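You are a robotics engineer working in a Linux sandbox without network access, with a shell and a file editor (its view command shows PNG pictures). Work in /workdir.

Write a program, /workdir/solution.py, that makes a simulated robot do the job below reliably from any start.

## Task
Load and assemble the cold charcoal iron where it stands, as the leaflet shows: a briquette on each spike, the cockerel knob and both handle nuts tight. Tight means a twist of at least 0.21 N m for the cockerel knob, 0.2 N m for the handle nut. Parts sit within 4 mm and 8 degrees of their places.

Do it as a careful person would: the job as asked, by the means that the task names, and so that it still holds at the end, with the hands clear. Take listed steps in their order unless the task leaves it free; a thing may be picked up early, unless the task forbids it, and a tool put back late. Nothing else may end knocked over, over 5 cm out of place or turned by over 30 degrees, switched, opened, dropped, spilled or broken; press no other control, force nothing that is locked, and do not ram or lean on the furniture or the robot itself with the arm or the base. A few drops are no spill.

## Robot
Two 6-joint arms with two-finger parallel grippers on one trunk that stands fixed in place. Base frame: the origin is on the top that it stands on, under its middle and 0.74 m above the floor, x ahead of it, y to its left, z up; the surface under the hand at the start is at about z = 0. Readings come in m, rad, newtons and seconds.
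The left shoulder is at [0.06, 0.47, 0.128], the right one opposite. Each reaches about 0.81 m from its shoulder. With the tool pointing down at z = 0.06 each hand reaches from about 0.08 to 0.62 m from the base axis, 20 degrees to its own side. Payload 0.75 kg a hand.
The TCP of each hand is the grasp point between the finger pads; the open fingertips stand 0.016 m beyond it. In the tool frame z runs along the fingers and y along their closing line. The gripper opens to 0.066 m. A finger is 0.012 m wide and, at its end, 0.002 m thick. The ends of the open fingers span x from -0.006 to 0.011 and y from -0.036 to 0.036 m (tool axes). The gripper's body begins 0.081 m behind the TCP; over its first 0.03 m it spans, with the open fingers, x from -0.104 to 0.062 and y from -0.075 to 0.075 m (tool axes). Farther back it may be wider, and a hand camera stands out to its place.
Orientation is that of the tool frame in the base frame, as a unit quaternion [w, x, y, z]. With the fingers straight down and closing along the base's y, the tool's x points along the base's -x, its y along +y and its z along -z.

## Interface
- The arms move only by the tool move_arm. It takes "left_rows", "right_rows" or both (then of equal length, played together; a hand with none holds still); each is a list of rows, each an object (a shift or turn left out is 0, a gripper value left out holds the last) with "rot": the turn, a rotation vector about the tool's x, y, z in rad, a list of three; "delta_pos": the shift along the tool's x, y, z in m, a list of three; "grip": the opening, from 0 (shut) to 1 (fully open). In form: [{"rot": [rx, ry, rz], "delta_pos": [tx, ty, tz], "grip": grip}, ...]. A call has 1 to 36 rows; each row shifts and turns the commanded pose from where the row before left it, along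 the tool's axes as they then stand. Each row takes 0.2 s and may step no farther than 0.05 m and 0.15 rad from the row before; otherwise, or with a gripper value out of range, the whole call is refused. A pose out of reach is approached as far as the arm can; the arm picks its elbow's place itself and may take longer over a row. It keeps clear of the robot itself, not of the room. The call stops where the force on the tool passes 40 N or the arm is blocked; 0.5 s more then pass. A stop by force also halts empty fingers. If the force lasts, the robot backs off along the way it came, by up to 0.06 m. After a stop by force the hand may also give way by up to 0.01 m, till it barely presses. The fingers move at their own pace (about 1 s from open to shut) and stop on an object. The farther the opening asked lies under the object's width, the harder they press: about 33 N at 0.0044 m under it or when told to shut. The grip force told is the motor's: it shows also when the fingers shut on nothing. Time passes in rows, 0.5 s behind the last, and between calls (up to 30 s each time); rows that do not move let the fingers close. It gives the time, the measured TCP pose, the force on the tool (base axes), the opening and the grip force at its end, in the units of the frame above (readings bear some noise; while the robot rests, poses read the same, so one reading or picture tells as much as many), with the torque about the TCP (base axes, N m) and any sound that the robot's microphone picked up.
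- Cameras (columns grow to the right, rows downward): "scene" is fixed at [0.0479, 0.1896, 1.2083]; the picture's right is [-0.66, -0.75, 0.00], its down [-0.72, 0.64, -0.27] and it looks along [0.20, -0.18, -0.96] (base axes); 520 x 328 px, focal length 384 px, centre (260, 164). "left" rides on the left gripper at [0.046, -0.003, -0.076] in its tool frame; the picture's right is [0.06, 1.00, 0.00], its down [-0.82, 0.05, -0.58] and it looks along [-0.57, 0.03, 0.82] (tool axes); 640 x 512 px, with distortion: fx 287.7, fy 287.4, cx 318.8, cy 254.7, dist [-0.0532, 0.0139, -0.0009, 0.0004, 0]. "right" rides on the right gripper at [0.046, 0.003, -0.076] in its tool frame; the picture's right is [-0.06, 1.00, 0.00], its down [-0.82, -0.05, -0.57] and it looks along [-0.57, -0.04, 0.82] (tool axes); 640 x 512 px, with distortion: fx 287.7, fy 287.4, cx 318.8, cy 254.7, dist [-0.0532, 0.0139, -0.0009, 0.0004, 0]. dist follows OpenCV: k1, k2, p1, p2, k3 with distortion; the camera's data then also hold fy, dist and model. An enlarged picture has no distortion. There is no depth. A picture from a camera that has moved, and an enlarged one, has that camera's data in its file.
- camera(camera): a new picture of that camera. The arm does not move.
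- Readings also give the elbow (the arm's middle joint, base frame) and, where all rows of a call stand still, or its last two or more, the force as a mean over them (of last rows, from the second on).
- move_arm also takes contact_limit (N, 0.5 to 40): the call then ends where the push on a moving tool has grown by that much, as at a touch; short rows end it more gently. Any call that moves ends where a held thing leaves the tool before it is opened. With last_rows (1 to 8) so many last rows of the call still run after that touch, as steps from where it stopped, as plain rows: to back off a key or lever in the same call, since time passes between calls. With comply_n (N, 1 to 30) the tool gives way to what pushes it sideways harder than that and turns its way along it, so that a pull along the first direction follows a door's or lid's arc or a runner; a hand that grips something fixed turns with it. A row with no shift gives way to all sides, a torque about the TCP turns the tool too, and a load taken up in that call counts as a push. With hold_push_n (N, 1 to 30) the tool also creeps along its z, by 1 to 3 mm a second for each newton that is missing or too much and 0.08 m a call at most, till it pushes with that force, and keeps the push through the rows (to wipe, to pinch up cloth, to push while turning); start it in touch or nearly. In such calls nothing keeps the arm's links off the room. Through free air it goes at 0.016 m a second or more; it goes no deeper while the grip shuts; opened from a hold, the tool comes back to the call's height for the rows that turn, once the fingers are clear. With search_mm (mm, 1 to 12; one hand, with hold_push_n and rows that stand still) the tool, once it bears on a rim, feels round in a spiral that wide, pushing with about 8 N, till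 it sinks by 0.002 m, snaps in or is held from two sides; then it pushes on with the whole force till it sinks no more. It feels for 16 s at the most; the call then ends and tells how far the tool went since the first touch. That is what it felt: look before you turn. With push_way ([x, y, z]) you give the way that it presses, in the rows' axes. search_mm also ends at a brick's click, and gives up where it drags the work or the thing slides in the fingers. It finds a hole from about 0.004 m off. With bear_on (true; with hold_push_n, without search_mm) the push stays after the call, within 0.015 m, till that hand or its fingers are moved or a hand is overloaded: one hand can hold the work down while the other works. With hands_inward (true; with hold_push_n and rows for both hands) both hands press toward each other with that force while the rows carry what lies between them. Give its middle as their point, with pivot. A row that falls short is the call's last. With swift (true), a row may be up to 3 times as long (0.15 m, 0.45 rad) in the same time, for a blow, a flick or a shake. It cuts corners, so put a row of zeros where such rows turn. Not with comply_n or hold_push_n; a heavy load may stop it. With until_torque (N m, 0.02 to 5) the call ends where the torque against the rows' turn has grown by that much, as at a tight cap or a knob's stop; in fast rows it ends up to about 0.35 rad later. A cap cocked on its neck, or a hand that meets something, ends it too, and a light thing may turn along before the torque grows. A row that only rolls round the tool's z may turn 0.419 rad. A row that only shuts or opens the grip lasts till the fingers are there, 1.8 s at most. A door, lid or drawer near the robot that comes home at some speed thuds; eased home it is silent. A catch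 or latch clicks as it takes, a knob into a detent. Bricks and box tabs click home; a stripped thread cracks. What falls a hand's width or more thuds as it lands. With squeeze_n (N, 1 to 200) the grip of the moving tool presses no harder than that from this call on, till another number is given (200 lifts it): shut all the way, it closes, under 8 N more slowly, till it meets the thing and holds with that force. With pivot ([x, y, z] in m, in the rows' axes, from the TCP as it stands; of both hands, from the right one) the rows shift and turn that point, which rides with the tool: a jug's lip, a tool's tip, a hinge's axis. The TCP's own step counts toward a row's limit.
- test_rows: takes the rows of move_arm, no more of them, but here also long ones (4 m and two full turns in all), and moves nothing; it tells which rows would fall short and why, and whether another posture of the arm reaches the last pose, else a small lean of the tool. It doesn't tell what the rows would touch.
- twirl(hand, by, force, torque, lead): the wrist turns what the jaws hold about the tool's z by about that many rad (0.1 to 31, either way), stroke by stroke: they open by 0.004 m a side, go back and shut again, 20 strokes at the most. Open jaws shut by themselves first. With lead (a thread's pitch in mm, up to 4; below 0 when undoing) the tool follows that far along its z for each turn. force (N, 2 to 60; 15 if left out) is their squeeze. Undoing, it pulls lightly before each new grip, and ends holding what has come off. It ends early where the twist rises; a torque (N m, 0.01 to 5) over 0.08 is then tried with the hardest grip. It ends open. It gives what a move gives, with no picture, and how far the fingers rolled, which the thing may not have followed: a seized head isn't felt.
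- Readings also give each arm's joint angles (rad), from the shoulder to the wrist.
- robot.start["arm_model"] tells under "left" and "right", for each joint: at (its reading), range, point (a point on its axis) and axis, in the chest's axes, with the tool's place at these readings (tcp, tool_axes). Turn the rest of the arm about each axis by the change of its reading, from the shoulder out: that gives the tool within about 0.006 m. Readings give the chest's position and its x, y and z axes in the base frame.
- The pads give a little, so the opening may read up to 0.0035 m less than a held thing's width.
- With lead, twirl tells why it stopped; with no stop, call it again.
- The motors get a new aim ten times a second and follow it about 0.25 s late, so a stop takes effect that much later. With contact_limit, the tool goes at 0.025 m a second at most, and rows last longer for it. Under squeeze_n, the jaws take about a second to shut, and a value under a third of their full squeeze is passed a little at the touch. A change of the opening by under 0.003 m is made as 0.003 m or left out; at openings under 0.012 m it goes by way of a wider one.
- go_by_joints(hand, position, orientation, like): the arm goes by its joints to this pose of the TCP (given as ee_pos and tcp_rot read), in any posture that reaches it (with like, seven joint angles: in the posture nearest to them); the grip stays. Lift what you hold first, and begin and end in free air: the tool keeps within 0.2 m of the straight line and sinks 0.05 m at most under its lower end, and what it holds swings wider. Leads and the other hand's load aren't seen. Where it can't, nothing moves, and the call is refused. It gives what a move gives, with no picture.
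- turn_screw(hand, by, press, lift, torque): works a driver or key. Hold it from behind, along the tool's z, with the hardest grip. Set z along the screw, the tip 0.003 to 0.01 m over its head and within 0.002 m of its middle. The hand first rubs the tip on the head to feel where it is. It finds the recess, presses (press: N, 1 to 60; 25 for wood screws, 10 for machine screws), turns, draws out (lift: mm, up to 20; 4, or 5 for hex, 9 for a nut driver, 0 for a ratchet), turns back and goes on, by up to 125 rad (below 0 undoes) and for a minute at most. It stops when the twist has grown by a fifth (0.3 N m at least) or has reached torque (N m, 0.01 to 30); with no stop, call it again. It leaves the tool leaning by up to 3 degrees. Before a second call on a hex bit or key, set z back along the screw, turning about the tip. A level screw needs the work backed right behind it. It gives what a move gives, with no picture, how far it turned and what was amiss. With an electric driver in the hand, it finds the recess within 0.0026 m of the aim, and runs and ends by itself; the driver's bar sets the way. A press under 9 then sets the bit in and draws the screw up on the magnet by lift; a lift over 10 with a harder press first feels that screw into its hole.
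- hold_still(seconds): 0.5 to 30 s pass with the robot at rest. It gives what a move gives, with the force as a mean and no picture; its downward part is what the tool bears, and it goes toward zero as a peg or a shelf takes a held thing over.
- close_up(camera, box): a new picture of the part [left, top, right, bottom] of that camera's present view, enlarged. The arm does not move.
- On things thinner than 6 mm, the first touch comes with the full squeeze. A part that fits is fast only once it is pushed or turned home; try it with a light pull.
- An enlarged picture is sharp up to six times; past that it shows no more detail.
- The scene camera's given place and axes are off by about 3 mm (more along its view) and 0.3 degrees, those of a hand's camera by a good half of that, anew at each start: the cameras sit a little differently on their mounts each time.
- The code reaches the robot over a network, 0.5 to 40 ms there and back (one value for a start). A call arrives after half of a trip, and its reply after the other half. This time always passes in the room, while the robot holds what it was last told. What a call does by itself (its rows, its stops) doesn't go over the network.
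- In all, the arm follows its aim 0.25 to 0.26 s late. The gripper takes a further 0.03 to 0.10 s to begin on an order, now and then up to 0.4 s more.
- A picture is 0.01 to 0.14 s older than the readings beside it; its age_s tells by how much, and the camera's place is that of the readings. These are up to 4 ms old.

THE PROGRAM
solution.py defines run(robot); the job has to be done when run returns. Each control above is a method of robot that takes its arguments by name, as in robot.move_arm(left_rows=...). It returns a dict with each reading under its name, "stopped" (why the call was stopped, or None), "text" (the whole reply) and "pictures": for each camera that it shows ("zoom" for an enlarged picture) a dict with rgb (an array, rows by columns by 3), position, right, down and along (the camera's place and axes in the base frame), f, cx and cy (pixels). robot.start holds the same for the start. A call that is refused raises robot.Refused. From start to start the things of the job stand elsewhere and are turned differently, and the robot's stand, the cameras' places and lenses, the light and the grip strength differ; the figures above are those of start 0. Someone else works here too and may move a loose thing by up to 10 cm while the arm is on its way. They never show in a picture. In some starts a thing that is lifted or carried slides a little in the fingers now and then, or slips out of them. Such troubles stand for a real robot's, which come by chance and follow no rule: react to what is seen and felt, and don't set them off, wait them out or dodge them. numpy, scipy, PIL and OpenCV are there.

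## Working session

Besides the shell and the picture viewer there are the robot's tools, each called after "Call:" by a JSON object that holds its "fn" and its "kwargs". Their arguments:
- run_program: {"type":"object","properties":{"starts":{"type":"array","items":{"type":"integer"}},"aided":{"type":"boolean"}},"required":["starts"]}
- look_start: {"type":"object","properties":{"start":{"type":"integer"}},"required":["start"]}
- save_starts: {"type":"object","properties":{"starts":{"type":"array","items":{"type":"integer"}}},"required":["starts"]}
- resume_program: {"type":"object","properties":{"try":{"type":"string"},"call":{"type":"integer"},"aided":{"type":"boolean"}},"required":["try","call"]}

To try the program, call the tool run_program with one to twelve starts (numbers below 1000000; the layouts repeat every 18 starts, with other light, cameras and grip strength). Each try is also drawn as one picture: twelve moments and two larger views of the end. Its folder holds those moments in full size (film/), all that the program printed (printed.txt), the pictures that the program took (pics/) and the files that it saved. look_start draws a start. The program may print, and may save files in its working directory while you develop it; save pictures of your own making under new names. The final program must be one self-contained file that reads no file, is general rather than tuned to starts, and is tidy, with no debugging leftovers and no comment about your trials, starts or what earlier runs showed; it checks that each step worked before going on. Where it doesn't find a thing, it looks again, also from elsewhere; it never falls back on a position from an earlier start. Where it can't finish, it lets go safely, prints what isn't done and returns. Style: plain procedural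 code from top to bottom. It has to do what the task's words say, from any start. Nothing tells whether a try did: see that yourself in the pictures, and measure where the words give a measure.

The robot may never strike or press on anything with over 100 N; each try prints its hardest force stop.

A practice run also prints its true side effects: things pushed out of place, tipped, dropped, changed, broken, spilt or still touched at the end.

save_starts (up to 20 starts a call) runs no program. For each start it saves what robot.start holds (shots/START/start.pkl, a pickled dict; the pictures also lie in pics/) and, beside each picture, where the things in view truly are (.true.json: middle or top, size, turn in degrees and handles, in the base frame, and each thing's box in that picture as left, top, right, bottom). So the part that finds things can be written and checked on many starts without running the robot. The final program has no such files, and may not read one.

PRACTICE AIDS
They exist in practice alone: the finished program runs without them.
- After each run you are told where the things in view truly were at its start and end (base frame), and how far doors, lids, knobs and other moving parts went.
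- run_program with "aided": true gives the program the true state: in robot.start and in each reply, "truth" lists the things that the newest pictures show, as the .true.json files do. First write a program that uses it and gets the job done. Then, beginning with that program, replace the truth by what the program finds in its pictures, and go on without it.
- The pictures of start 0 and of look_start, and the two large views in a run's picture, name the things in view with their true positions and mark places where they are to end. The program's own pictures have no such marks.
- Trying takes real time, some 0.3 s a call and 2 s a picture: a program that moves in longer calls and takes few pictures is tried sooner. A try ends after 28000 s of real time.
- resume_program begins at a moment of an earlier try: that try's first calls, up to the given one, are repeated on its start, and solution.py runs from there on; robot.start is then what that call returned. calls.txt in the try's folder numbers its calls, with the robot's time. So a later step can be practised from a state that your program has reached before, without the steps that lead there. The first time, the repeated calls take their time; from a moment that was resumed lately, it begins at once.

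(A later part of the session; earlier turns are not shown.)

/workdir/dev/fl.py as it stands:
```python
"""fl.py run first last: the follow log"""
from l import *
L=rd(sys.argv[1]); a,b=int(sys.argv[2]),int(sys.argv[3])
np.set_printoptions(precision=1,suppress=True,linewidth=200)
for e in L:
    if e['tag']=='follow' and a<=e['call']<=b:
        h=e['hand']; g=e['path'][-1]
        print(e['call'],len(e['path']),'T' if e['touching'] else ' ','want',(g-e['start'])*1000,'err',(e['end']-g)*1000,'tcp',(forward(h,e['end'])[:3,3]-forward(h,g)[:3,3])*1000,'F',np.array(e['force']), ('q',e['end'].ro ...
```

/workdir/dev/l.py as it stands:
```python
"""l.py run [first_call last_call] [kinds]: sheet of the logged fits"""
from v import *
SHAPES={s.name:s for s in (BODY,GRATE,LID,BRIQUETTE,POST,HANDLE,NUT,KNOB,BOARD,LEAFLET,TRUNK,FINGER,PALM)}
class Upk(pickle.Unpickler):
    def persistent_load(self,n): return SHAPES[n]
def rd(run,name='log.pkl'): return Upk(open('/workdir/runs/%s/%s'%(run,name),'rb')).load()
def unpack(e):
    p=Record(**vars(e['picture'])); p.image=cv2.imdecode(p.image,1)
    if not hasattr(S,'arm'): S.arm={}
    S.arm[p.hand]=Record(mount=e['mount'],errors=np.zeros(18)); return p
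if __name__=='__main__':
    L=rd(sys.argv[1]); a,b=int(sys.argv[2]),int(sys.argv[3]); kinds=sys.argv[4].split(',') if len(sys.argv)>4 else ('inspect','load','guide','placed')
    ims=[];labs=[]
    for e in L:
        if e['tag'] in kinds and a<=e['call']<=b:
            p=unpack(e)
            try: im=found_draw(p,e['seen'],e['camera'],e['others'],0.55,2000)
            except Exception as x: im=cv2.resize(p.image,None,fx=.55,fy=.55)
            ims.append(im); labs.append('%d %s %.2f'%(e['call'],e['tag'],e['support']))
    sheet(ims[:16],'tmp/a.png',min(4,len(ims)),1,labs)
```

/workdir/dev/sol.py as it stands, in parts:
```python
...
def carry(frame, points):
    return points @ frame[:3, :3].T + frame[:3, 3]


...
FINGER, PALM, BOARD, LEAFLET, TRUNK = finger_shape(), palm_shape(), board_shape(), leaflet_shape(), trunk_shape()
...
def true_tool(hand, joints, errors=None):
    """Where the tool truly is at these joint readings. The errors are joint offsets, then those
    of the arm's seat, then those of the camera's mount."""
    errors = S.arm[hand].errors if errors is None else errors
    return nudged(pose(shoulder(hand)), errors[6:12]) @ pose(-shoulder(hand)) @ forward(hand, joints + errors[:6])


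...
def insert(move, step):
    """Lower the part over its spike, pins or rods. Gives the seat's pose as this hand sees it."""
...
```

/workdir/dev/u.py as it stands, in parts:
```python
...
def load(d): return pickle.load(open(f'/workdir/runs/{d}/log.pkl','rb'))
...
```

Call:
{"fn": "run_program", "kwargs": {"starts": [20,21,23,24,25,27,29,30,31,33,34,35]}}

```text
start 20: the program ran to its end; ended at 1400 s after 859 calls; force stops 0; side effects: none; picture: runs/030_start20/film.png
truly, at the start (base frame, m): fire grate middle [0.22, 0.224, 0.032], turned 46.0 degrees; charcoal briquette middle [0.165, -0.24, 0.012], turned 70.0 degrees; charcoal briquette middle [0.314, -0.366, 0.029], turned -170.0 degrees; charcoal briquette middle [0.146, -0.32, 0.021], turned -160.0 degrees; charcoal briquette middle [0.346, -0.416, 0.029], turned -99.0 degrees; charcoal briquette middle [0.256, -0.4, 0.029], turned 85.0 degrees; charcoal briquette middle [0.232, -0.327, 0.029], turned -11.0 degrees; iron lid middle [0.422, 0.177, 0.056], turned -90.0 degrees; handle post middle [0.407, -0.028, 0.036], turned -32.0 degrees; handle post middle [0.496, -0.171, 0.036], turned 29.0 degrees; wooden handle middle [0.385, -0.285, 0.018], turned -90.0 degrees; cockerel knob middle [0.495, -0.004, 0.018], turned -90.0 degrees; handle nut middle [0.429, -0.157, 0.016], turned -53.0 degrees; handle nut middle [0.439, -0.383, 0.016], turned -60.0 degrees; teal t-shirt middle [0.389, 0.459, 0.036], its own corners (two of the hem, then the upper outer ends) [[0.385, 0.538, 0.005], [0.393, 0.466, 0.005], [0.291, 0.41, 0.005], [0.466, 0.514, 0.005]], the middle of its top edge [0.366, 0.375, 0.009], 21% lying open; washing tray middle [0.38, 0.462, 0.03], turned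 -90.0 degrees
truly, at the end (base frame, m): fire grate middle [0.323, -0.043, 0.045], turned -91.0 degrees; iron lid middle [0.324, -0.059, 0.122], turned -90.0 degrees; handle post middle [0.323, -0.098, 0.104], turned 15.0 degrees; handle post middle [0.324, 0.018, 0.104], turned 45.0 degrees; wooden handle middle [0.323, -0.041, 0.142], turned -90.0 degrees; cockerel knob middle [0.323, -0.147, 0.099], turned -127.0 degrees; handle nut middle [0.324, 0.018, 0.16], turned -70.0 degrees; handle nut middle [0.323, -0.098, 0.16], turned 178.0 degrees; teal t-shirt middle [0.389, 0.459, 0.036], its own corners (two of the hem, then the upper outer ends) [[0.385, 0.538, 0.005], [0.393, 0.466, 0.005], [0.291, 0.41, 0.005], [0.466, 0.514, 0.005]], the middle of its top edge [0.366, 0.375, 0.009], 21% lying open; washing tray middle [0.38, 0.462, 0.03], turned -90.0 degrees; leaflet middle [0.443, 0.832, 0.453], turned -90.0 degrees
The iron is loaded and assembled.
cockerel knob: tightened with 0.33 N m
rear nut: tightened with 0.31 N m
front nut: tightened with 0.32 N m

start 21: the program ran to its end; ended at 1500 s after 923 calls; force stops 0; side effects: none; picture: runs/030_start21/film.png
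truly, at the start (base frame, m): fire grate middle [0.206, 0.246, 0.033], turned -121.0 degrees; charcoal briquette middle [0.169, -0.208, 0.029], turned -4.0 degrees; charcoal briquette middle [0.24, -0.344, 0.029], turned -113.0 degrees; charcoal briquette middle [0.089, -0.349, 0.021], turned -12.0 degrees; charcoal briquette middle [0.26, -0.175, 0.029], turned -90.0 degrees; charcoal briquette middle [0.222, -0.293, 0.029], turned -128.0 degrees; charcoal briquette middle [0.059, -0.255, 0.021], turned 171.0 degrees; iron lid middle [0.372, 0.227, 0.056], turned -90.0 degrees; handle post middle [0.367, -0.076, 0.036], turned 155.0 degrees; handle post middle [0.395, 0.007, 0.036], turned -25.0 degrees; wooden handle middle [0.412, -0.35, 0.018], turned -18.0 degrees; cockerel knob middle [0.452, -0.048, 0.018], turned 170.0 degrees; handle nut middle [0.454, -0.146, 0.016], turned -132.0 degrees; handle nut middle [0.454, -0.281, 0.016], turned 105.0 degrees; charcoal iron body middle [0.275, -0.009, 0.049], turned -90.0 degrees; beige work board middle [0.31, 0.0, 0.011], turned -90.0 degrees
truly, at the end (base frame, m): fire grate middle [0.272, 0.004, 0.045], turned -91.0 degrees; charcoal briquette middle [0.296, 0.06, 0.05], turned -92.0 degrees; iron lid middle [0.272, -0.01, 0.122], turned -92.0 degrees; handle post middle [0.274, 0.066, 0.104], turned -168.0 degrees; handle post middle [0.27, -0.049, 0.104], turned -16.0 degrees; wooden handle middle [0.272, 0.009, 0.142], turned 88.0 degrees; cockerel knob middle [0.27, -0.101, 0.099], turned -76.0 degrees; handle nut middle [0.274, 0.066, 0.16], turned 10.0 degrees; handle nut middle [0.27, -0.05, 0.16], turned 160.0 degrees; teal t-shirt middle [0.339, 0.509, 0.036], its own corners (two of the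 hem, then the upper outer ends) [[0.335, 0.588, 0.005], [0.343, 0.516, 0.005], [0.241, 0.46, 0.005], [0.416, 0.564, 0.005]], the middle of its top edge [0.316, 0.425, 0.009], 21% lying open; washing tray middle [0.33, 0.512, 0.03], turned -90.0 degrees
briquette 1: stopped in row 7 (right hand): the held thing left the tool; the commanded pose is now the measured one
Not done: cockerel knob
cockerel knob: tightened with 0.31 N m
rear nut: tightened with 0.32 N m
front nut: tightened with 0.32 N m

start 23: the program ran to its end; ended at 1401 s after 890 calls; force stops 0; side effects: none; picture: runs/030_start23/film.png
truly, at the start (base frame, m): fire grate middle [0.249, 0.205, 0.033], turned -36.0 degrees; charcoal briquette middle [0.278, -0.417, 0.029], turned 79.0 degrees; charcoal briquette middle [0.333, -0.403, 0.029], turned -86.0 degrees; charcoal briquette middle [0.277, -0.358, 0.029], turned 148.0 degrees; charcoal briquette middle [0.49, -0.39, 0.029], turned 5.0 degrees; charcoal briquette middle [0.29, -0.277, 0.029], turned 35.0 degrees; charcoal briquette middle [0.219, -0.295, 0.029], turned -126.0 degrees; iron lid middle [0.422, 0.177, 0.056], turned -90.0 degrees; handle post middle [0.413, -0.127, 0.036], turned 57.0 degrees; handle post middle [0.407, -0.062, 0.036], turned -37.0 degrees; wooden handle middle [0.385, -0.285, 0.018], turned -90.0 degrees; cockerel knob middle [0.463, -0.157, 0.018], turned -88.0 degrees; handle nut middle [0.488, -0.104, 0.016], turned -122.0 degrees; handle nut middle [0.432, -0.414, 0.016], turned -16.0 degrees; charcoal iron body middle [0.325, -0.059, 0.049], turned -90.0 degrees; beige work board middle [0.36, -0.05, 0.011], turned -90.0 degrees
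truly, at the end (base frame, m): fire grate middle [0.323, -0.045, 0.045], turned -91.0 degrees; iron lid middle [0.322, -0.06, 0.122], turned -91.0 degrees; handle post middle [0.323, 0.016, 0.104], turned 28.0 degrees; handle post middle [0.322, -0.1, 0.104], turned 29.0 degrees; wooden handle middle [0.322, -0.041, 0.142], turned -91.0 degrees; cockerel knob middle [0.322, -0.149, 0.099], turned 72.0 degrees; handle nut middle [0.324, 0.017, 0.16], turned -99.0 degrees; handle nut middle [0.322, -0.099, 0.16], turned -7.0 degrees; teal t-shirt middle [0.389, 0.459, 0.036], its own corners (two of the hem, then the upper outer ends) [[0.385, 0.538, 0.005], [0.393, 0.466, 0.005], [0.291, 0.41, 0.005], [0.466, 0.514, 0.005]], the middle of its top edge [0.366, 0.375, 0.009], 21% lying open; washing tray middle [0.38, 0.462, 0.03], turned -90.0 degrees
The iron is loaded and assembled.
cockerel knob: tightened with 0.33 N m
rear nut: tightened with 0.32 N m
front nut: tightened with 0.39 N m

start 24: the program ran to its end; ended at 1412 s after 856 calls; force stops 0; side effects: none; picture: runs/030_start24/film.png
truly, at the start (base frame, m): fire grate middle [0.295, 0.226, 0.033], turned 93.0 degrees; charcoal briquette middle [0.25, -0.225, 0.029], turned -90.0 degrees; charcoal briquette middle [0.25, -0.283, 0.029], turned -90.0 degrees; charcoal briquette middle [0.309, -0.365, 0.029], turned -3.0 degrees; charcoal briquette middle [0.31, -0.225, 0.029], turned -90.0 degrees; charcoal briquette middle [0.253, -0.401, 0.029], turned 33.0 degrees; charcoal briquette middle [0.166, -0.334, 0.021], turned 173.0 degrees; iron lid middle [0.422, 0.177, 0.056], turned -90.0 degrees; handle post middle [0.408, -0.157, 0.036], turned -171.0 degrees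; handle post middle [0.495, -0.185, 0.036], turned 2.0 degrees; wooden handle middle [0.402, -0.32, 0.018], turned -96.0 degrees; cockerel knob middle [0.483, -0.142, 0.018], turned -46.0 degrees; handle nut middle [0.45, 0.013, 0.016], turned -20.0 degrees; handle nut middle [0.532, -0.324, 0.013], turned 90.0 degrees; charcoal iron body middle [0.325, -0.059, 0.049], turned -90.0 degrees; beige work board middle [0.36, -0.05, 0.011], turned -90.0 degrees
truly, at the end (base frame, m): fire grate middle [0.323, -0.041, 0.045], turned -90.0 degrees; charcoal briquette middle [0.299, -0.071, 0.05], turned -150.0 degrees; charcoal briquette middle [0.347, -0.027, 0.05], turned -150.0 degrees; iron lid middle [0.322, -0.058, 0.122], turned -90.0 degrees; handle post middle [0.322, -0.097, 0.104], turned -160.0 degrees; handle post middle [0.323, 0.018, 0.104], turned 33.0 degrees; wooden handle middle [0.322, -0.041, 0.142], turned -90.0 degrees; cockerel knob middle [0.322, -0.148, 0.099], turned -117.0 degrees; handle nut middle [0.323, 0.018, 0.16], turned 51.0 degrees; handle nut middle [0.322, -0.098, 0.16], turned -158.0 degrees; teal t-shirt middle [0.389, 0.459, 0.036], its own corners (two of the hem, then the upper outer ends) [[0.385, 0.538, 0.005], [0.393, 0.466, 0.005], [0.291, 0.41, 0.005], [0.466, 0.514, 0.005]], the middle of its top edge [0.366, 0.375, 0.009], 21% lying open; washing tray middle [0.38, 0.462, 0.03], turned -90.0 degrees
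The iron is loaded and assembled.
cockerel knob: tightened with 0.33 N m
rear nut: tightened with 0.31 N m
front nut: tightened with 0.29 N m

start 25: the program ran to its end; ended at 1435 s after 938 calls; force stops 0; side effects: none; picture: runs/030_start25/film.png
truly, at the start (base frame, m): fire grate middle [0.248, 0.236, 0.033], turned -64.0 degrees; charcoal briquette middle [0.245, -0.422, 0.029], turned 33.0 degrees; charcoal briquette middle [0.306, -0.352, 0.029], turned 45.0 degrees; charcoal briquette middle [0.13, -0.284, 0.021], turned -156.0 degrees; charcoal briquette middle [0.489, -0.364, 0.029], turned 127.0 degrees; charcoal briquette middle [0.281, -0.276, 0.029], turned -11.0 degrees; charcoal briquette middle [0.247, -0.349, 0.029], turned 180.0 degrees; iron lid middle [0.422, 0.177, 0.056], turned -90.0 degrees; handle post middle [0.407, -0.006, 0.036], turned 90.0 degrees; handle post middle [0.47, -0.14, 0.036], turned -163.0 degrees; wooden handle middle [0.433, -0.278, 0.018], turned 179.0 degrees; cockerel knob middle [0.484, -0.008, 0.018], turned -10.0 degrees; handle nut middle [0.478, -0.22, 0.016], turned -73.0 degrees; handle nut middle [0.433, -0.347, 0.016], turned 79.0 degrees; charcoal iron body middle [0.325, -0.058, 0.049], turned -90.0 degrees; beige work board middle [0.36, -0.05, 0.011], turned -90.0 degrees
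truly, at the end (base frame, m): fire grate middle [0.323, -0.041, 0.045], turned -90.0 degrees; charcoal briquette middle [0.347, 0.016, 0.05], turned 30.0 degrees; iron lid middle [0.323, -0.058, 0.122], turned -90.0 degrees; handle post middle [0.322, -0.097, 0.104], turned 38.0 degrees; handle post middle [0.323, 0.019, 0.104], turned -140.0 degrees; wooden handle middle [0.323, -0.039, 0.142], turned -91.0 degrees; cockerel knob middle [0.323, -0.146, 0.099], turned -107.0 degrees; handle nut middle [0.323, 0.019, 0.16], turned -28.0 degrees; handle nut middle [0.322, -0.097, 0.16], turned 110.0 degrees; teal t-shirt middle [0.389, 0.459, 0.036], its own corners (two of the hem, then the upper outer ends) [[0.385, 0.538, 0.005], [0.393, 0.466, 0.005], [0.291, 0.41, 0.005], [0.466, 0.514, 0.005]], the middle of its top edge [0.366, 0.375, 0.009], 21% lying open; washing tray middle [0.38, 0.462, 0.03], turned -90.0 degrees
The iron is loaded and assembled.
cockerel knob: tightened with 0.32 N m
rear nut: tightened with 0.31 N m
front nut: tightened with 0.30 N m

start 27: the program ran to its end; ended at 1479 s after 931 calls; force stops 0; side effects: none; picture: runs/030_start27/film.png
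truly, at the start (base frame, m): fire grate middle [0.28, 0.213, 0.033], turned -90.0 degrees; charcoal briquette middle [0.182, -0.274, 0.012], turned 60.0 degrees; charcoal briquette middle [0.31, -0.385, 0.029], turned 40.0 degrees; charcoal briquette middle [0.232, -0.364, 0.029], turned -163.0 degrees; charcoal briquette middle [0.31, -0.225, 0.029], turned -90.0 degrees; charcoal briquette middle [0.289, -0.281, 0.029], turned -169.0 degrees; charcoal briquette middle [0.132, -0.278, 0.021], turned 24.0 degrees; iron lid middle [0.422, 0.177, 0.056], turned -90.0 degrees; handle post middle [0.38, -0.23, 0.036], turned 80.0 degrees; handle post middle [0.436, -0.234, 0.036], turned 81.0 degrees; wooden handle middle [0.427, -0.399, 0.018], turned 136.0 degrees; cockerel knob middle [0.487, -0.016, 0.018], turned -39.0 degrees; handle nut middle [0.485, -0.255, 0.016], turned -157.0 degrees; handle nut middle [0.375, -0.286, 0.016], turned 159.0 degrees; teal t-shirt middle [0.389, 0.459, 0.036], its own corners (two of the hem, then the upper outer ends) [[0.385, 0.538, 0.005], [0.393, 0.466, 0.005], [0.291, 0.41, 0.005], [0.466, 0.514, 0.005]], the middle of its top edge [0.366, 0.375, 0.009], 21% lying open; washing tray middle [0.38, 0.462, 0.03], turned -90.0 degrees
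truly, at the end (base frame, m): fire grate middle [0.324, -0.043, 0.045], turned -91.0 degrees; iron lid middle [0.323, -0.06, 0.122], turned -91.0 degrees; handle post middle [0.325, 0.017, 0.104], turned 101.0 degrees; handle post middle [0.323, -0.1, 0.104], turned 98.0 degrees; wooden handle middle [0.323, -0.041, 0.142], turned -91.0 degrees; cockerel knob middle [0.321, -0.148, 0.099], turned 74.0 degrees; handle nut middle [0.323, -0.099, 0.16], turned -162.0 degrees; handle nut middle [0.325, 0.017, 0.16], turned 127.0 degrees; teal t-shirt middle [0.389, 0.459, 0.036], its own corners (two of the hem, then the upper outer ends) [[0.385, 0.538, 0.005], [0.393, 0.466, 0.005], [0.291, 0.41, 0.005], [0.466, 0.514, 0.005]], the middle of its top edge [0.366, 0.375, 0.009], 21% lying open; washing tray middle [0.38, 0.462, 0.03], turned -90.0 degrees; leaflet middle [0.444, 0.832, 0.453], turned -90.0 degrees
The iron is loaded and assembled.
cockerel knob: tightened with 0.32 N m
rear nut: tightened with 0.31 N m
front nut: tightened with 0.29 N m

start 29: the program ran to its end; ended at 1476 s after 934 calls; force stops 0; side effects: none; picture: runs/030_start29/film.png
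truly, at the start (base frame, m): fire grate middle [0.244, 0.233, 0.033], turned -67.0 degrees; charcoal briquette middle [0.143, -0.229, 0.021], turned 176.0 degrees; charcoal briquette middle [0.25, -0.283, 0.029], turned -90.0 degrees; charcoal briquette middle [0.272, -0.323, 0.029], turned 85.0 degrees; charcoal briquette middle [0.356, -0.41, 0.029], turned 131.0 degrees; charcoal briquette middle [0.34, -0.305, 0.029], turned 88.0 degrees; charcoal briquette middle [0.215, -0.395, 0.029], turned -110.0 degrees; iron lid middle [0.422, 0.177, 0.056], turned -90.0 degrees; handle post middle [0.492, -0.065, 0.036], turned -38.0 degrees; handle post middle [0.411, -0.178, 0.036], turned -168.0 degrees; wooden handle middle [0.385, -0.285, 0.018], turned -90.0 degrees; cockerel knob middle [0.418, -0.107, 0.018], turned -69.0 degrees; handle nut middle [0.503, -0.121, 0.016], turned 87.0 degrees; handle nut middle [0.494, -0.35, 0.016], turned 133.0 degrees; teal t-shirt middle [0.389, 0.459, 0.036], its own corners (two of the hem, then the upper outer ends) [[0.385, 0.538, 0.005], [0.393, 0.466, 0.005], [0.291, 0.41, 0.005], [0.466, 0.514, 0.005]], the middle of its top edge [0.366, 0.375, 0.009], 21% lying open; washing tray middle [0.38, 0.462, 0.03], turned -90.0 degrees
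truly, at the end (base frame, m): iron lid middle [0.323, -0.06, 0.122], turned -91.0 degrees; handle post middle [0.323, -0.1, 0.104], turned -33.0 degrees; handle post middle [0.325, 0.017, 0.104], turned -168.0 degrees; wooden handle middle [0.324, -0.041, 0.142], turned -91.0 degrees; cockerel knob middle [0.321, -0.149, 0.099], turned -77.0 degrees; handle nut middle [0.325, 0.016, 0.16], turned -58.0 degrees; handle nut middle [0.323, -0.1, 0.16], turned 83.0 degrees; teal t-shirt middle [0.389, 0.459, 0.036], its own corners (two of the hem, then the upper outer ends) [[0.385, 0.538, 0.005], [0.393, 0.466, 0.005], [0.291, 0.41, 0.005], [0.466, 0.514, 0.005]], the middle of its top edge [0.366, 0.375, 0.009], 21% lying open; washing tray middle [0.38, 0.462, 0.03], turned -90.0 degrees
The iron is loaded and assembled.
cockerel knob: tightened with 0.30 N m
rear nut: tightened with 0.28 N m
front nut: tightened with 0.32 N m

start 30: the program ran to its end; ended at 1470 s after 911 calls; force stops 0; side effects: none; picture: runs/030_start30/film.png
truly, at the start (base frame, m): fire grate middle [0.188, 0.304, 0.029], turned -6.0 degrees; charcoal briquette middle [0.133, -0.208, 0.012], turned 86.0 degrees; charcoal briquette middle [0.213, -0.348, 0.029], turned -179.0 degrees; charcoal briquette middle [0.233, -0.296, 0.029], turned -20.0 degrees; charcoal briquette middle [0.26, -0.175, 0.029], turned -90.0 degrees; charcoal briquette middle [0.061, -0.305, 0.021], turned 7.0 degrees; charcoal briquette middle [0.161, -0.336, 0.029], turned 95.0 degrees; iron lid middle [0.372, 0.227, 0.056], turned -90.0 degrees; handle post middle [0.455, 0.201, 0.036], turned 154.0 degrees; handle post middle [0.441, -0.138, 0.036], turned 119.0 degrees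; wooden handle middle [0.399, -0.221, 0.018], turned -25.0 degrees; cockerel knob middle [0.423, 0.084, 0.018], turned 91.0 degrees; handle nut middle [0.431, -0.081, 0.016], turned -59.0 degrees; handle nut middle [0.442, -0.312, 0.016], turned 43.0 degrees; charcoal iron body middle [0.275, -0.009, 0.049], turned -90.0 degrees; beige work board middle [0.31, 0.0, 0.011], turned -90.0 degrees
truly, at the end (base frame, m): fire grate middle [0.273, 0.008, 0.045], turned -90.0 degrees; charcoal briquette middle [0.249, 0.064, 0.05], turned -30.0 degrees; iron lid middle [0.274, -0.011, 0.122], turned -91.0 degrees; handle post middle [0.274, 0.066, 0.104], turned 125.0 degrees; handle post middle [0.273, -0.05, 0.104], turned 138.0 degrees; wooden handle middle [0.273, 0.007, 0.142], turned 89.0 degrees; cockerel knob middle [0.272, -0.099, 0.099], turned 32.0 degrees; handle nut middle [0.275, 0.066, 0.16], turned -170.0 degrees; handle nut middle [0.273, -0.05, 0.16], turned -1.0 degrees; teal t-shirt middle [0.339, 0.509, 0.036], its own corners (two of the hem, then the upper outer ends) [[0.335, 0.588, 0.005], [0.343, 0.516, 0.005], [0.241, 0.46, 0.005], [0.416, 0.564, 0.005]], the middle of its top edge [0.316, 0.425, 0.009], 21% lying open; washing tray middle [0.33, 0.512, 0.03], turned -90.0 degrees
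The iron is loaded and assembled.
cockerel knob: tightened with 0.30 N m
rear nut: tightened with 0.30 N m
front nut: tightened with 0.31 N m

start 31: the program ran to its end; ended at 1556 s after 980 calls; force stops 0; side effects: none; picture: runs/030_start31/film.png
truly, at the start (base frame, m): fire grate middle [0.256, 0.196, 0.033], turned 119.0 degrees; charcoal briquette middle [0.25, -0.225, 0.029], turned -90.0 degrees; charcoal briquette middle [0.095, -0.279, 0.021], turned -17.0 degrees; charcoal briquette middle [0.175, -0.295, 0.021], turned -139.0 degrees; charcoal briquette middle [0.31, -0.225, 0.029], turned -90.0 degrees; charcoal briquette middle [0.268, -0.298, 0.029], turned 64.0 degrees; charcoal briquette middle [0.215, -0.388, 0.029], turned -160.0 degrees; iron lid middle [0.422, 0.177, 0.056], turned -90.0 degrees; handle post middle [0.485, -0.214, 0.036], turned -51.0 degrees; handle post middle [0.411, -0.153, 0.036], turned 123.0 degrees; wooden handle middle [0.385, -0.285, 0.018], turned -90.0 degrees; cockerel knob middle [0.472, 0.03, 0.018], turned 148.0 degrees; handle nut middle [0.475, -0.146, 0.016], turned -102.0 degrees; handle nut middle [0.433, -0.36, 0.016], turned 79.0 degrees; charcoal iron body middle [0.325, -0.059, 0.049], turned -90.0 degrees; beige work board middle [0.36, -0.05, 0.011], turned -90.0 degrees
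truly, at the end (base frame, m): fire grate middle [0.321, -0.045, 0.045], turned -91.0 degrees; charcoal briquette middle [0.342, -0.074, 0.05], turned -151.0 degrees; charcoal briquette middle [0.296, -0.075, 0.05], turned -150.0 degrees; iron lid middle [0.321, -0.06, 0.122], turned -91.0 degrees; handle post middle [0.323, 0.016, 0.104], turned -19.0 degrees; handle post middle [0.32, -0.1, 0.104], turned 133.0 degrees; wooden handle middle [0.321, -0.042, 0.142], turned -92.0 degrees; cockerel knob middle [0.32, -0.149, 0.099], turned -56.0 degrees; handle nut middle [0.322, 0.016, 0.16], turned -123.0 degrees; handle nut middle [0.32, -0.1, 0.16], turned -49.0 degrees; teal t-shirt middle [0.391, 0.465, 0.036], its own corners (two of the hem, then the upper outer ends) [[0.389, 0.544, 0.005], [0.395, 0.471, 0.005], [0.291, 0.419, 0.005], [0.47, 0.517, 0.005]], the middle of its top edge [0.365, 0.381, 0.009], 20% lying open; washing tray middle [0.382, 0.468, 0.03], turned -92.0 degrees
lid: the fingers do not get to the lid
The iron is loaded and assembled.
cockerel knob: tightened with 0.28 N m
rear nut: tightened with 0.29 N m
front nut: tightened with 0.30 N m

start 33: the program ran to its end; ended at 1442 s after 895 calls; force stops 0; side effects: none; picture: runs/030_start33/film.png
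truly, at the start (base frame, m): fire grate middle [0.226, 0.237, 0.033], turned 131.0 degrees; charcoal briquette middle [0.231, -0.233, 0.029], turned -145.0 degrees; charcoal briquette middle [0.094, -0.312, 0.021], turned 145.0 degrees; charcoal briquette middle [0.178, -0.398, 0.012], turned 52.0 degrees; charcoal briquette middle [0.31, -0.225, 0.029], turned -90.0 degrees; charcoal briquette middle [0.341, -0.405, 0.029], turned -159.0 degrees; charcoal briquette middle [0.272, -0.369, 0.029], turned -93.0 degrees; iron lid middle [0.422, 0.177, 0.056], turned -90.0 degrees; handle post middle [0.481, -0.181, 0.036], turned -64.0 degrees; handle post middle [0.436, -0.206, 0.036], turned -104.0 degrees; wooden handle middle [0.385, -0.285, 0.018], turned -90.0 degrees; cockerel knob middle [0.512, -0.045, 0.015], turned 86.0 degrees; handle nut middle [0.439, -0.25, 0.016], turned 52.0 degrees; handle nut middle [0.475, -0.403, 0.016], turned -141.0 degrees; teal t-shirt middle [0.389, 0.459, 0.036], its own corners (two of the hem, then the upper outer ends) [[0.385, 0.538, 0.005], [0.393, 0.466, 0.005], [0.291, 0.41, 0.005], [0.466, 0.514, 0.005]], the middle of its top edge [0.366, 0.375, 0.009], 21% lying open; washing tray middle [0.38, 0.462, 0.03], turned -90.0 degrees
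truly, at the end (base frame, m): fire grate middle [0.321, -0.043, 0.045], turned -91.0 degrees; iron lid middle [0.322, -0.06, 0.122], turned -90.0 degrees; handle post middle [0.322, 0.017, 0.104], turned -41.0 degrees; handle post middle [0.322, -0.099, 0.104], turned -84.0 degrees; wooden handle middle [0.321, -0.041, 0.142], turned -90.0 degrees; cockerel knob middle [0.321, -0.149, 0.099], turned -77.0 degrees; handle nut middle [0.322, 0.017, 0.16], turned 70.0 degrees; handle nut middle [0.321, -0.099, 0.16], turned 98.0 degrees; teal t-shirt middle [0.389, 0.459, 0.036], its own corners (two of the hem, then the upper outer ends) [[0.385, 0.538, 0.005], [0.393, 0.466, 0.005], [0.291, 0.41, 0.005], [0.466, 0.514, 0.005]], the middle of its top edge [0.366, 0.375, 0.009], 21% lying open; washing tray middle [0.38, 0.462, 0.03], turned -90.0 degrees; leaflet middle [0.443, 0.832, 0.453], turned -90.0 degrees
The iron is loaded and assembled.
cockerel knob: tightened with 0.36 N m
rear nut: tightened with 0.35 N m
front nut: tightened with 0.31 N m

start 34: the program ran to its end; ended at 1443 s after 867 calls; force stops 0; side effects: none; picture: runs/030_start34/film.png
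truly, at the start (base frame, m): fire grate middle [0.274, 0.258, 0.033], turned 91.0 degrees; charcoal briquette middle [0.156, -0.225, 0.021], turned 81.0 degrees; charcoal briquette middle [0.165, -0.293, 0.012], turned 89.0 degrees; charcoal briquette middle [0.215, -0.387, 0.029], turned 139.0 degrees; charcoal briquette middle [0.487, -0.39, 0.029], turned -133.0 degrees; charcoal briquette middle [0.253, -0.31, 0.029], turned 155.0 degrees; charcoal briquette middle [0.321, -0.381, 0.029], turned -104.0 degrees; iron lid middle [0.422, 0.177, 0.056], turned -90.0 degrees; handle post middle [0.412, -0.198, 0.036], turned -74.0 degrees; handle post middle [0.5, -0.178, 0.036], turned 85.0 degrees; wooden handle middle [0.399, -0.377, 0.018], turned 87.0 degrees; cockerel knob middle [0.507, -0.129, 0.018], turned 176.0 degrees; handle nut middle [0.474, -0.264, 0.016], turned -71.0 degrees; handle nut middle [0.477, -0.327, 0.016], turned 158.0 degrees; charcoal iron body middle [0.325, -0.058, 0.049], turned -90.0 degrees; beige work board middle [0.36, -0.05, 0.011], turned -90.0 degrees
truly, at the end (base frame, m): fire grate middle [0.322, -0.042, 0.045], turned -91.0 degrees; iron lid middle [0.323, -0.06, 0.122], turned -91.0 degrees; handle post middle [0.324, 0.017, 0.104], turned -75.0 degrees; handle post middle [0.322, -0.1, 0.104], turned 90.0 degrees; wooden handle middle [0.322, -0.043, 0.142], turned 89.0 degrees; cockerel knob middle [0.321, -0.149, 0.099], turned -88.0 degrees; handle nut middle [0.324, 0.016, 0.16], turned -120.0 degrees; handle nut middle [0.323, -0.1, 0.16], turned 164.0 degrees; teal t-shirt middle [0.389, 0.459, 0.036], its own corners (two of the hem, then the upper outer ends) [[0.385, 0.538, 0.005], [0.393, 0.466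, 0.005], [0.291, 0.41, 0.005], [0.466, 0.514, 0.005]], the middle of its top edge [0.366, 0.375, 0.009], 21% lying open; washing tray middle [0.38, 0.462, 0.03], turned -90.0 degrees
The iron is loaded and assembled.
cockerel knob: tightened with 0.29 N m
rear nut: tightened with 0.31 N m
front nut: tightened with 0.31 N m

start 35: the program ran to its end; ended at 1360 s after 839 calls; force stops 0; side effects: none; picture: runs/030_start35/film.png
truly, at the start (base frame, m): fire grate middle [0.226, 0.219, 0.033], turned -124.0 degrees; charcoal briquette middle [0.133, -0.211, 0.021], turned 41.0 degrees; charcoal briquette middle [0.235, -0.397, 0.029], turned 141.0 degrees; charcoal briquette middle [0.26, -0.288, 0.029], turned 67.0 degrees; charcoal briquette middle [0.303, -0.239, 0.029], turned -2.0 degrees; charcoal briquette middle [0.321, -0.395, 0.029], turned -136.0 degrees; charcoal briquette middle [0.337, -0.336, 0.029], turned 83.0 degrees; iron lid middle [0.422, 0.177, 0.056], turned -90.0 degrees; handle post middle [0.436, -0.147, 0.036], turned -137.0 degrees; handle post middle [0.441, -0.198, 0.036], turned -59.0 degrees; wooden handle middle [0.385, -0.285, 0.018], turned -90.0 degrees; cockerel knob middle [0.493, -0.128, 0.018], turned -7.0 degrees; handle nut middle [0.433, -0.266, 0.016], turned 118.0 degrees; handle nut middle [0.489, -0.392, 0.016], turned 80.0 degrees; teal t-shirt middle [0.389, 0.459, 0.036], its own corners (two of the hem, then the upper outer ends) [[0.385, 0.538, 0.005], [0.393, 0.466, 0.005], [0.291, 0.41, 0.005], [0.466, 0.514, 0.005]], the middle of its top edge [0.366, 0.375, 0.009], 21% lying open; washing tray middle [0.38, 0.462, 0.03], turned -90.0 degrees
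truly, at the end (base frame, m): iron lid middle [0.323, -0.06, 0.122], turned -91.0 degrees; handle post middle [0.324, 0.016, 0.104], turned -137.0 degrees; handle post middle [0.322, -0.099, 0.104], turned -37.0 degrees; wooden handle middle [0.322, -0.042, 0.142], turned -91.0 degrees; cockerel knob middle [0.321, -0.149, 0.099], turned 62.0 degrees; handle nut middle [0.324, 0.016, 0.16], turned -67.0 degrees; handle nut middle [0.322, -0.1, 0.16], turned 14.0 degrees; teal t-shirt middle [0.389, 0.459, 0.036], its own corners (two of the hem, then the upper outer ends) [[0.385, 0.538, 0.005], [0.393, 0.466, 0.005], [0.291, 0.41, 0.005], [0.466, 0.514, 0.005]], the middle of its top edge [0.366, 0.375, 0.009], 21% lying open; washing tray middle [0.38, 0.462, 0.03], turned -90.0 degrees; leaflet middle [0.444, 0.832, 0.453], turned -90.0 degrees
The iron is loaded and assembled.
cockerel knob: tightened with 0.33 N m
rear nut: tightened with 0.31 N m
front nut: tightened with 0.31 N m
```

```bash
cd /workdir; for k in 20 21 23 24 25 27 29 30 31 33 34 35; do echo "=== $k $(grep real runs/030_start$k/detail.txt) entries $(grep -c '\] entry' runs/030_start$k/detail.txt) moves $(grep -c MOVE runs/030_start$k/detail.txt) tighten $(grep -c '\] tighten' runs/030_start$k/detail.txt) grip $(grep '\] tighten' runs/030_start$k/detail.txt | tail -1 | awk '{print $NF}')"; grep -E "TROUBLE|STOPPED|SOUND|missing \[\(|looked|forget" runs/030_start$k/detail.txt | grep -v "STOPPED move_arm.*torque" | cut -c1-160; done; grep -E "review|iron " runs/030_start21/detail.txt | tail -8;  awk '/checkpoint 6/,/checkpoint 7/' runs/030_start31/detail.txt | cut -c1-140
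```

```text
=== 20 [859] real 2924 s, cpu 51 s entries 16 moves 18 tighten 3 grip 33.3
=== 21 [923] real 3180 s, cpu 53 s entries 15 moves 19 tighten 4 grip 21.6
[125] STOPPED move_arm stopped in row 7 (right hand): the held thing left the tool; the commanded pose is now the measured one
[125] TROUBLE stopped in row 7 (right hand): the held thing left the tool; the commanded pose is now the measured one
[136] looked 0 []
=== 23 [890] real 2941 s, cpu 48 s entries 15 moves 17 tighten 5 grip 32.8
=== 24 [856] real 2858 s, cpu 54 s entries 14 moves 19 tighten 3 grip 32.9
=== 25 [938] real 2956 s, cpu 65 s entries 18 moves 16 tighten 3 grip 33.4
[83] missing [('briquette', 1)]
[83] looked 0 [('briquette', 1)]
[130] looked 1 [('briquette', 1)]
[172] looked 2 []
=== 27 [931] real 3138 s, cpu 44 s entries 14 moves 17 tighten 6 grip 20.8
=== 29 [934] real 3089 s, cpu 48 s entries 14 moves 17 tighten 6 grip 24.4
=== 30 [911] real 3006 s, cpu 51 s entries 15 moves 18 tighten 3 grip 24.0
=== 31 [980] real 3358 s, cpu 47 s entries 16 moves 19 tighten 6 grip 24.6
[268] TROUBLE the fingers do not get to the lid
[279] looked 0 []
=== 33 [895] real 2970 s, cpu 48 s entries 14 moves 18 tighten 4 grip 24.0
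=== 34 [867] real 2970 s, cpu 42 s entries 14 moves 17 tighten 4 grip 23.2
=== 35 [839] real 2869 s, cpu 98 s entries 15 moves 16 tighten 4 grip 24.8
[922] iron [-0.6 -1.4  0.2  0.   0.  -0.2] 0.92 682.9
[922] review lid [-0.1  0.5  0.3] 0.93 681.3
[922] review cockerel knob [-0.7  0.2  0.3] 0.54 463.5
[922] review rear post [ 0.7 -0.2  0.5] 0.94 87.9
[922] review front post [-0.6  0.9  0.7] 0.95 80.0
[922] review handle [-0.6  1.1 -0.1] 0.94 673.5
[922] review rear nut [-0.1 -0.4  0.5] 0.87 162.2
[922] review front nut [-0.4  0.2  0.1] 0.93 371.1
[248] checkpoint 6
[258] iron [ 0.1 -0.2 -0.2 -0.   0.  -0. ] 0.98 1757.0
[258] review briquette 1 [-1.3  0.1 -0.4] 0.98 342.9
[258] review briquette 2 [-0.4  0.5 -0.5] 0.98 347.9
[258] review briquette 3 [ 0.1 -1.1 -0.3] 0.99 290.4
[258] review briquette 4 [-0.   0.3 -0.4] 0.98 310.6
[258] review briquette 5 [-0.6 -3.3 -0.3] 0.98 276.8
[258] review briquette 6 [-1.1 -1.  -0.4] 0.98 294.9
[258] MOVE lid left pitch 25 cost 2.7 [418. 198.   8.] tilt 0 FINAL
[262] inspect lid [ 0.4  0.3 -0.3  0.1 -0.  -0. ] sup 0.96 len 649
[268] TROUBLE the fingers do not get to the lid
[269] checkpoint l269
[269] look again at [412.3 201.3  27.2]
[279] looked 0 []
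[279] MOVE lid left pitch 25 cost 2.8 [418. 198.   8.] tilt 0 FINAL
[282] inspect lid [ 0.   0.1 -0.   0.   0.   0. ] sup 0.95 len 593
[287] grip lid [0.2 0.4 0.8] [ 0.3 -0.4 -0.5  0.1  0.1 -0.1] 19.5
[289] load lid [ 0.6  0.5  0.3 -0.   0.6 -0.1] sup 0.98 len 493
[291] guide body [ 0.   0.5 -0.   0.  -0.   0. ] sup 0.97 len 311
[293] load lid [ 0.   0.1 -0.  -0.   0.1 -0. ] sup 0.99 len 494
[302] entry lid [-0.2 -0.3 -1.7] [-1.2 -0.3 -9.6]
[303] load lid [ 0.2 -0.1  0.1  0.5  1.2  0.2] sup 0.99 len 491
[304] seat lid [-0.2 -2.4  0.6 -0.4 -0.  -0.1]
[305] load lid [-0.3 -0.   0.2 -0.  -1.  -0.1] sup 0.99 len 473
[308] placed lid [-0.6 -1.4  0.4  0.1 -0.   0.1] sup 0.96 len 525
[308] checkpoint 7
```

View /workdir/runs/030_start31/film.png

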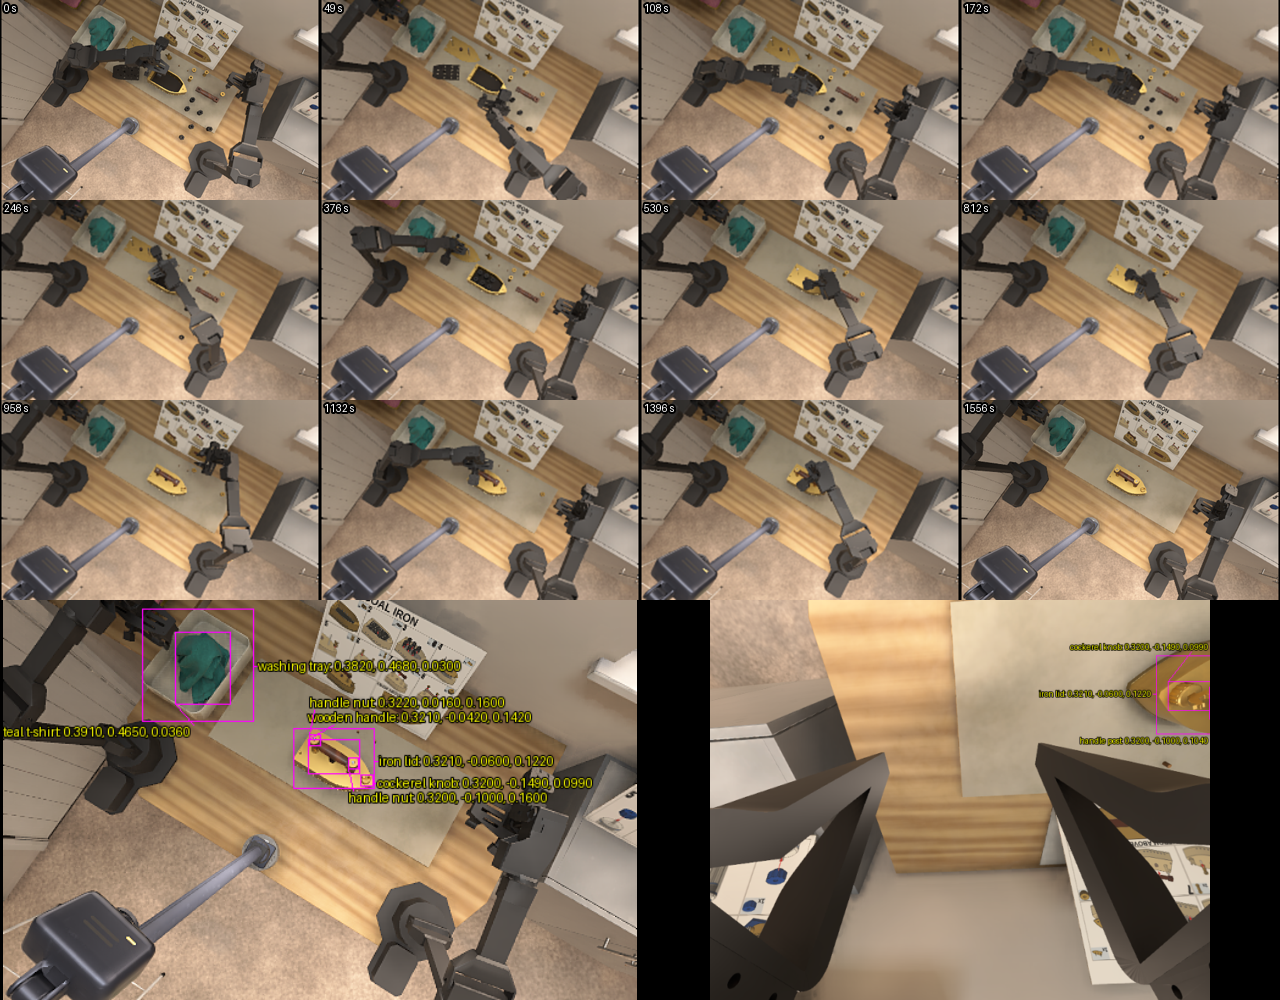

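```bash
cd /workdir && export OMP_NUM_THREADS=1 OPENBLAS_NUM_THREADS=1 && python dev/fl.py 030_start31 258 290 | cut -c1-220; python - <<'E'
import json,glob
for k in (0,13,3):
  for f in glob.glob('/workdir/shots/%d/pics/*scene*.true.json'%k):
    for t in json.load(open(f)):
        if 'tray' in t['name'] or 'shirt' in t['name']: print(k,{a:b for a,b in t.items() if a in('name','centre','size','yaw','foot_top_z')})
E
```

```text
259 26   want [-988.9 -739.2  639.4  165.5  157.6 -973.2] err [ 6.5 -1.   3.6 -1.6 -3.8  5.2] tcp [-0.1  1.3 -0.8] F [7.9 1.8 5.9] 
261 21   want [  590.9   571.9   206.9  -459.7 -1045.2 -2267.7] err [ 6.2 -3.3  3.9 -0.5  0.3  1.7] tcp [-2.5 -1.3  0.2] F [ 1.6 -1.7  4.8] 
263 1   want [-8.   0.   0.   0.  -6.6  0. ] err [ 1.2  0.6 -0.3 -4.   4.2  9. ] tcp [-0.2  0.6 -0.2] F [ 0.5 -1.1 -0.1] 
264 6   want [  -0.7   78.    42.1  -61.1 -104.7   73.4] err [-2.9 -2.9  8.5 -4.8 -0.1 -0.4] tcp [-0.7  3.2 -1. ] F [ 2.2 -1.7  4.2] 
265 1   want [  1.4   0.    0.    0.  -14.4   0. ] err [-0.3  0.4  0.9 -2.1 -6.1  2. ] tcp [ 0.4 -0.6 -0.1] F [ 5.  -4.7 -0.5] 
266 1   want [0.  0.  0.  0.  4.4 0. ] err [-0.1 -0.4  0.6 -2.2 -5.1  4. ] tcp [ 0.5 -0.7  0.3] F [ 2.6 -1.2 -1.3] 
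267 1   want [0.  0.  0.  0.  4.6 0. ] err [-0.1  0.1  2.3 -1.  -4.5  0. ] tcp [-0.2 -0.2 -0.5] F [ 5.5 -5.6 -2.3] 
268 1   want [  1.9   2.7 -12.3  10.1  21.1  -5.6] err [-1.7 -1.3 11.3  2.1  0.3 -7.4] tcp [-2.6  3.4 -2.9] F [-6.5  7.7  0.7] 
269 8   want [   1.5 -154.6 -132.7  124.9  259.6 -175. ] err [  1.6  -0.3  -5.9   6.1  11.1 -10. ] tcp [-1.1 -0.5  1.3] F [-0.1 -0.1 -6.2] 
270 18   want [-102.  -168.9 -204.8  351.4  463.2 2337. ] err [ 0.9  2.  -5.8 -2.4  3.7  7. ] tcp [ 0.6 -0.3  1. ] F [ 3.  -2.  -2.9] 
275 14   want [-141.8  418.4 -599.3  190.1  433.9  930.8] err [-4.3 -1.2 -8.1  3.5  4.4  0.2] tcp [0.9 1.  3. ] F [-13.9   8.7  -8.6] 
281 26   want [  246.5  -168.4   899.4  -611.  -1069.6 -3167.6] err [ 4.2 -0.3 -8.7  5.3  2.4  1.6] tcp [ 0.1 -3.5  2.6] F [ 1.7 -2.2  5.6] 
283 1   want [ -4.7  26.5  28.1 -27.2 -43.1  28.2] err [ 0.9  0.5  0.4 -2.6 -2.4  2.8] tcp [ 0.1 -0.5 -0.1] F [ 0.4 -2.6  5.3] 
284 4   want [ -1.3  47.6  26.3 -40.  -63.5  52.4] err [-1.5  2.3  1.5 -5.  -4.9  3.6] tcp [ 0.7  0.4 -1.1] F [ 1.4 -1.7  4. ] 
285 1   want [2.2 0.  0.  0.  0.  0. ] err [ 1.6 -0.2  0.1  0.2  6.9  2. ] tcp [-1.   0.7 -0.2] F [-3.3  3.2 -1.7] 
286 1   want [-2.2 -2.2 -1.6  4.8 -2.  -5.6] err [ 1.7  2.2 -0.3 -3.  -0.4  3.6] tcp [-0.2 -0.4 -0.8] F [-1.4  0.6 -5.5] 
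288 3   want [  0.6 -65.9 -39.   57.5  92.9 -75.1] err [ 0.4 11.6 13.1 -0.1 -3.4  2.1] tcp [-3.6  3.  -9.1] F [  1.4  -1.7 -15.2] 
290 21   want [ 581.3  210.  -722.3   20.5  679.5  330.4] err [ 3.2  0.3 -7.1  2.6  6.9 -6.4] tcp [-1.9 -0.7  1.8] F [ -3.7  17.9 -10.3] Traceback (most recent call last):
  File "<stdin>", line 5, in <module>
TypeError: string indices must be integers, not 'str'
```

```bash
cd /workdir && export OMP_NUM_THREADS=1 OPENBLAS_NUM_THREADS=1 && python - <<'E'
import json,glob,sys
sys.path.insert(0,'dev')
for k in (0,13,3):
  for f in glob.glob('/workdir/shots/%d/pics/*scene*.true.json'%k):
    d=json.load(open(f)); d=d['things'] if isinstance(d,dict) and 'things' in d else d
    for t in d:
        if 'tray' in t['name'] or 'shirt' in t['name']: print(k,{a:b for a,b in t.items() if a in('name','centre','size','yaw','foot_top_z')})
from l import *
L=rd('030_start31'); n,st=rd('030_start31','ck_13.pkl')
for e in L:
    if e['tag']=='follow' and e['call'] in (267,286):
        T=true_tool('left',e['end'],st['arm']['left'].errors); print(e['call'],T[:3,3]*1000,'x',T[:3,0],'z',T[:3,2],e['end'])
        for p in PALM.pieces:
            c=carry(T,p.corners)*1000; print('   ',c.min(0),c.max(0))
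E
ls runs/030_start31/film/ | head -20; sed -n '262,270p' runs/030_start31/calls.txt
```

```text
0 {'name': 'teal t-shirt', 'centre': [0.389, 0.459, 0.036]}
0 {'name': 'washing tray', 'centre': [0.38, 0.462, 0.03], 'size': [0.218, 0.29, 0.06], 'yaw': -90.0, 'foot_top_z': [0.0, 0.06]}
267 [415.   198.2   28.83] x [ 0.9  -0.    0.43] z [ 0.43 -0.01 -0.9 ] [ 0.78  0.3   1.94 -0.5   0.61 -2.  ]
    [338.23 123.91  87.74] [416.82 274.23 146.86]
    [260.96 170.96  57.3 ] [351.53 227.54 141.88]
    [282.58 154.19 113.81] [399.32 245.35 256.55]
    [403.44 176.74 113.46] [448.26 221.14 143.68]
286 [414.79 197.66  29.3 ] x [0.91 0.   0.42] z [ 0.42  0.   -0.91] [ 0.79  0.31  1.93 -0.5   0.64 -2.01]
    [338.73 122.35  89.17] [417.11 272.57 146.9 ]
    [261.36 169.13  58.84] [351.69 225.41 142.77]
    [283.79 152.07 115.13] [399.83 242.5  257.18]
    [403.9  175.52 113.89] [448.75 219.66 144.06]
00_0s.png
01_49s.png
02_108s.png
03_172s.png
04_246s.png
05_376s.png
06_530s.png
07_812s.png
08_958s.png
09_1132s.png
10_1396s.png
11_1556s.png
262 375.5 s close_up
263 376.3 s move_arm
264 378.0 s move_arm
265 378.7 s move_arm
266 379.4 s move_arm
267 380.1 s move_arm
268 380.9 s move_arm
269 383.0 s move_arm
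270 388.8 s move_arm
```

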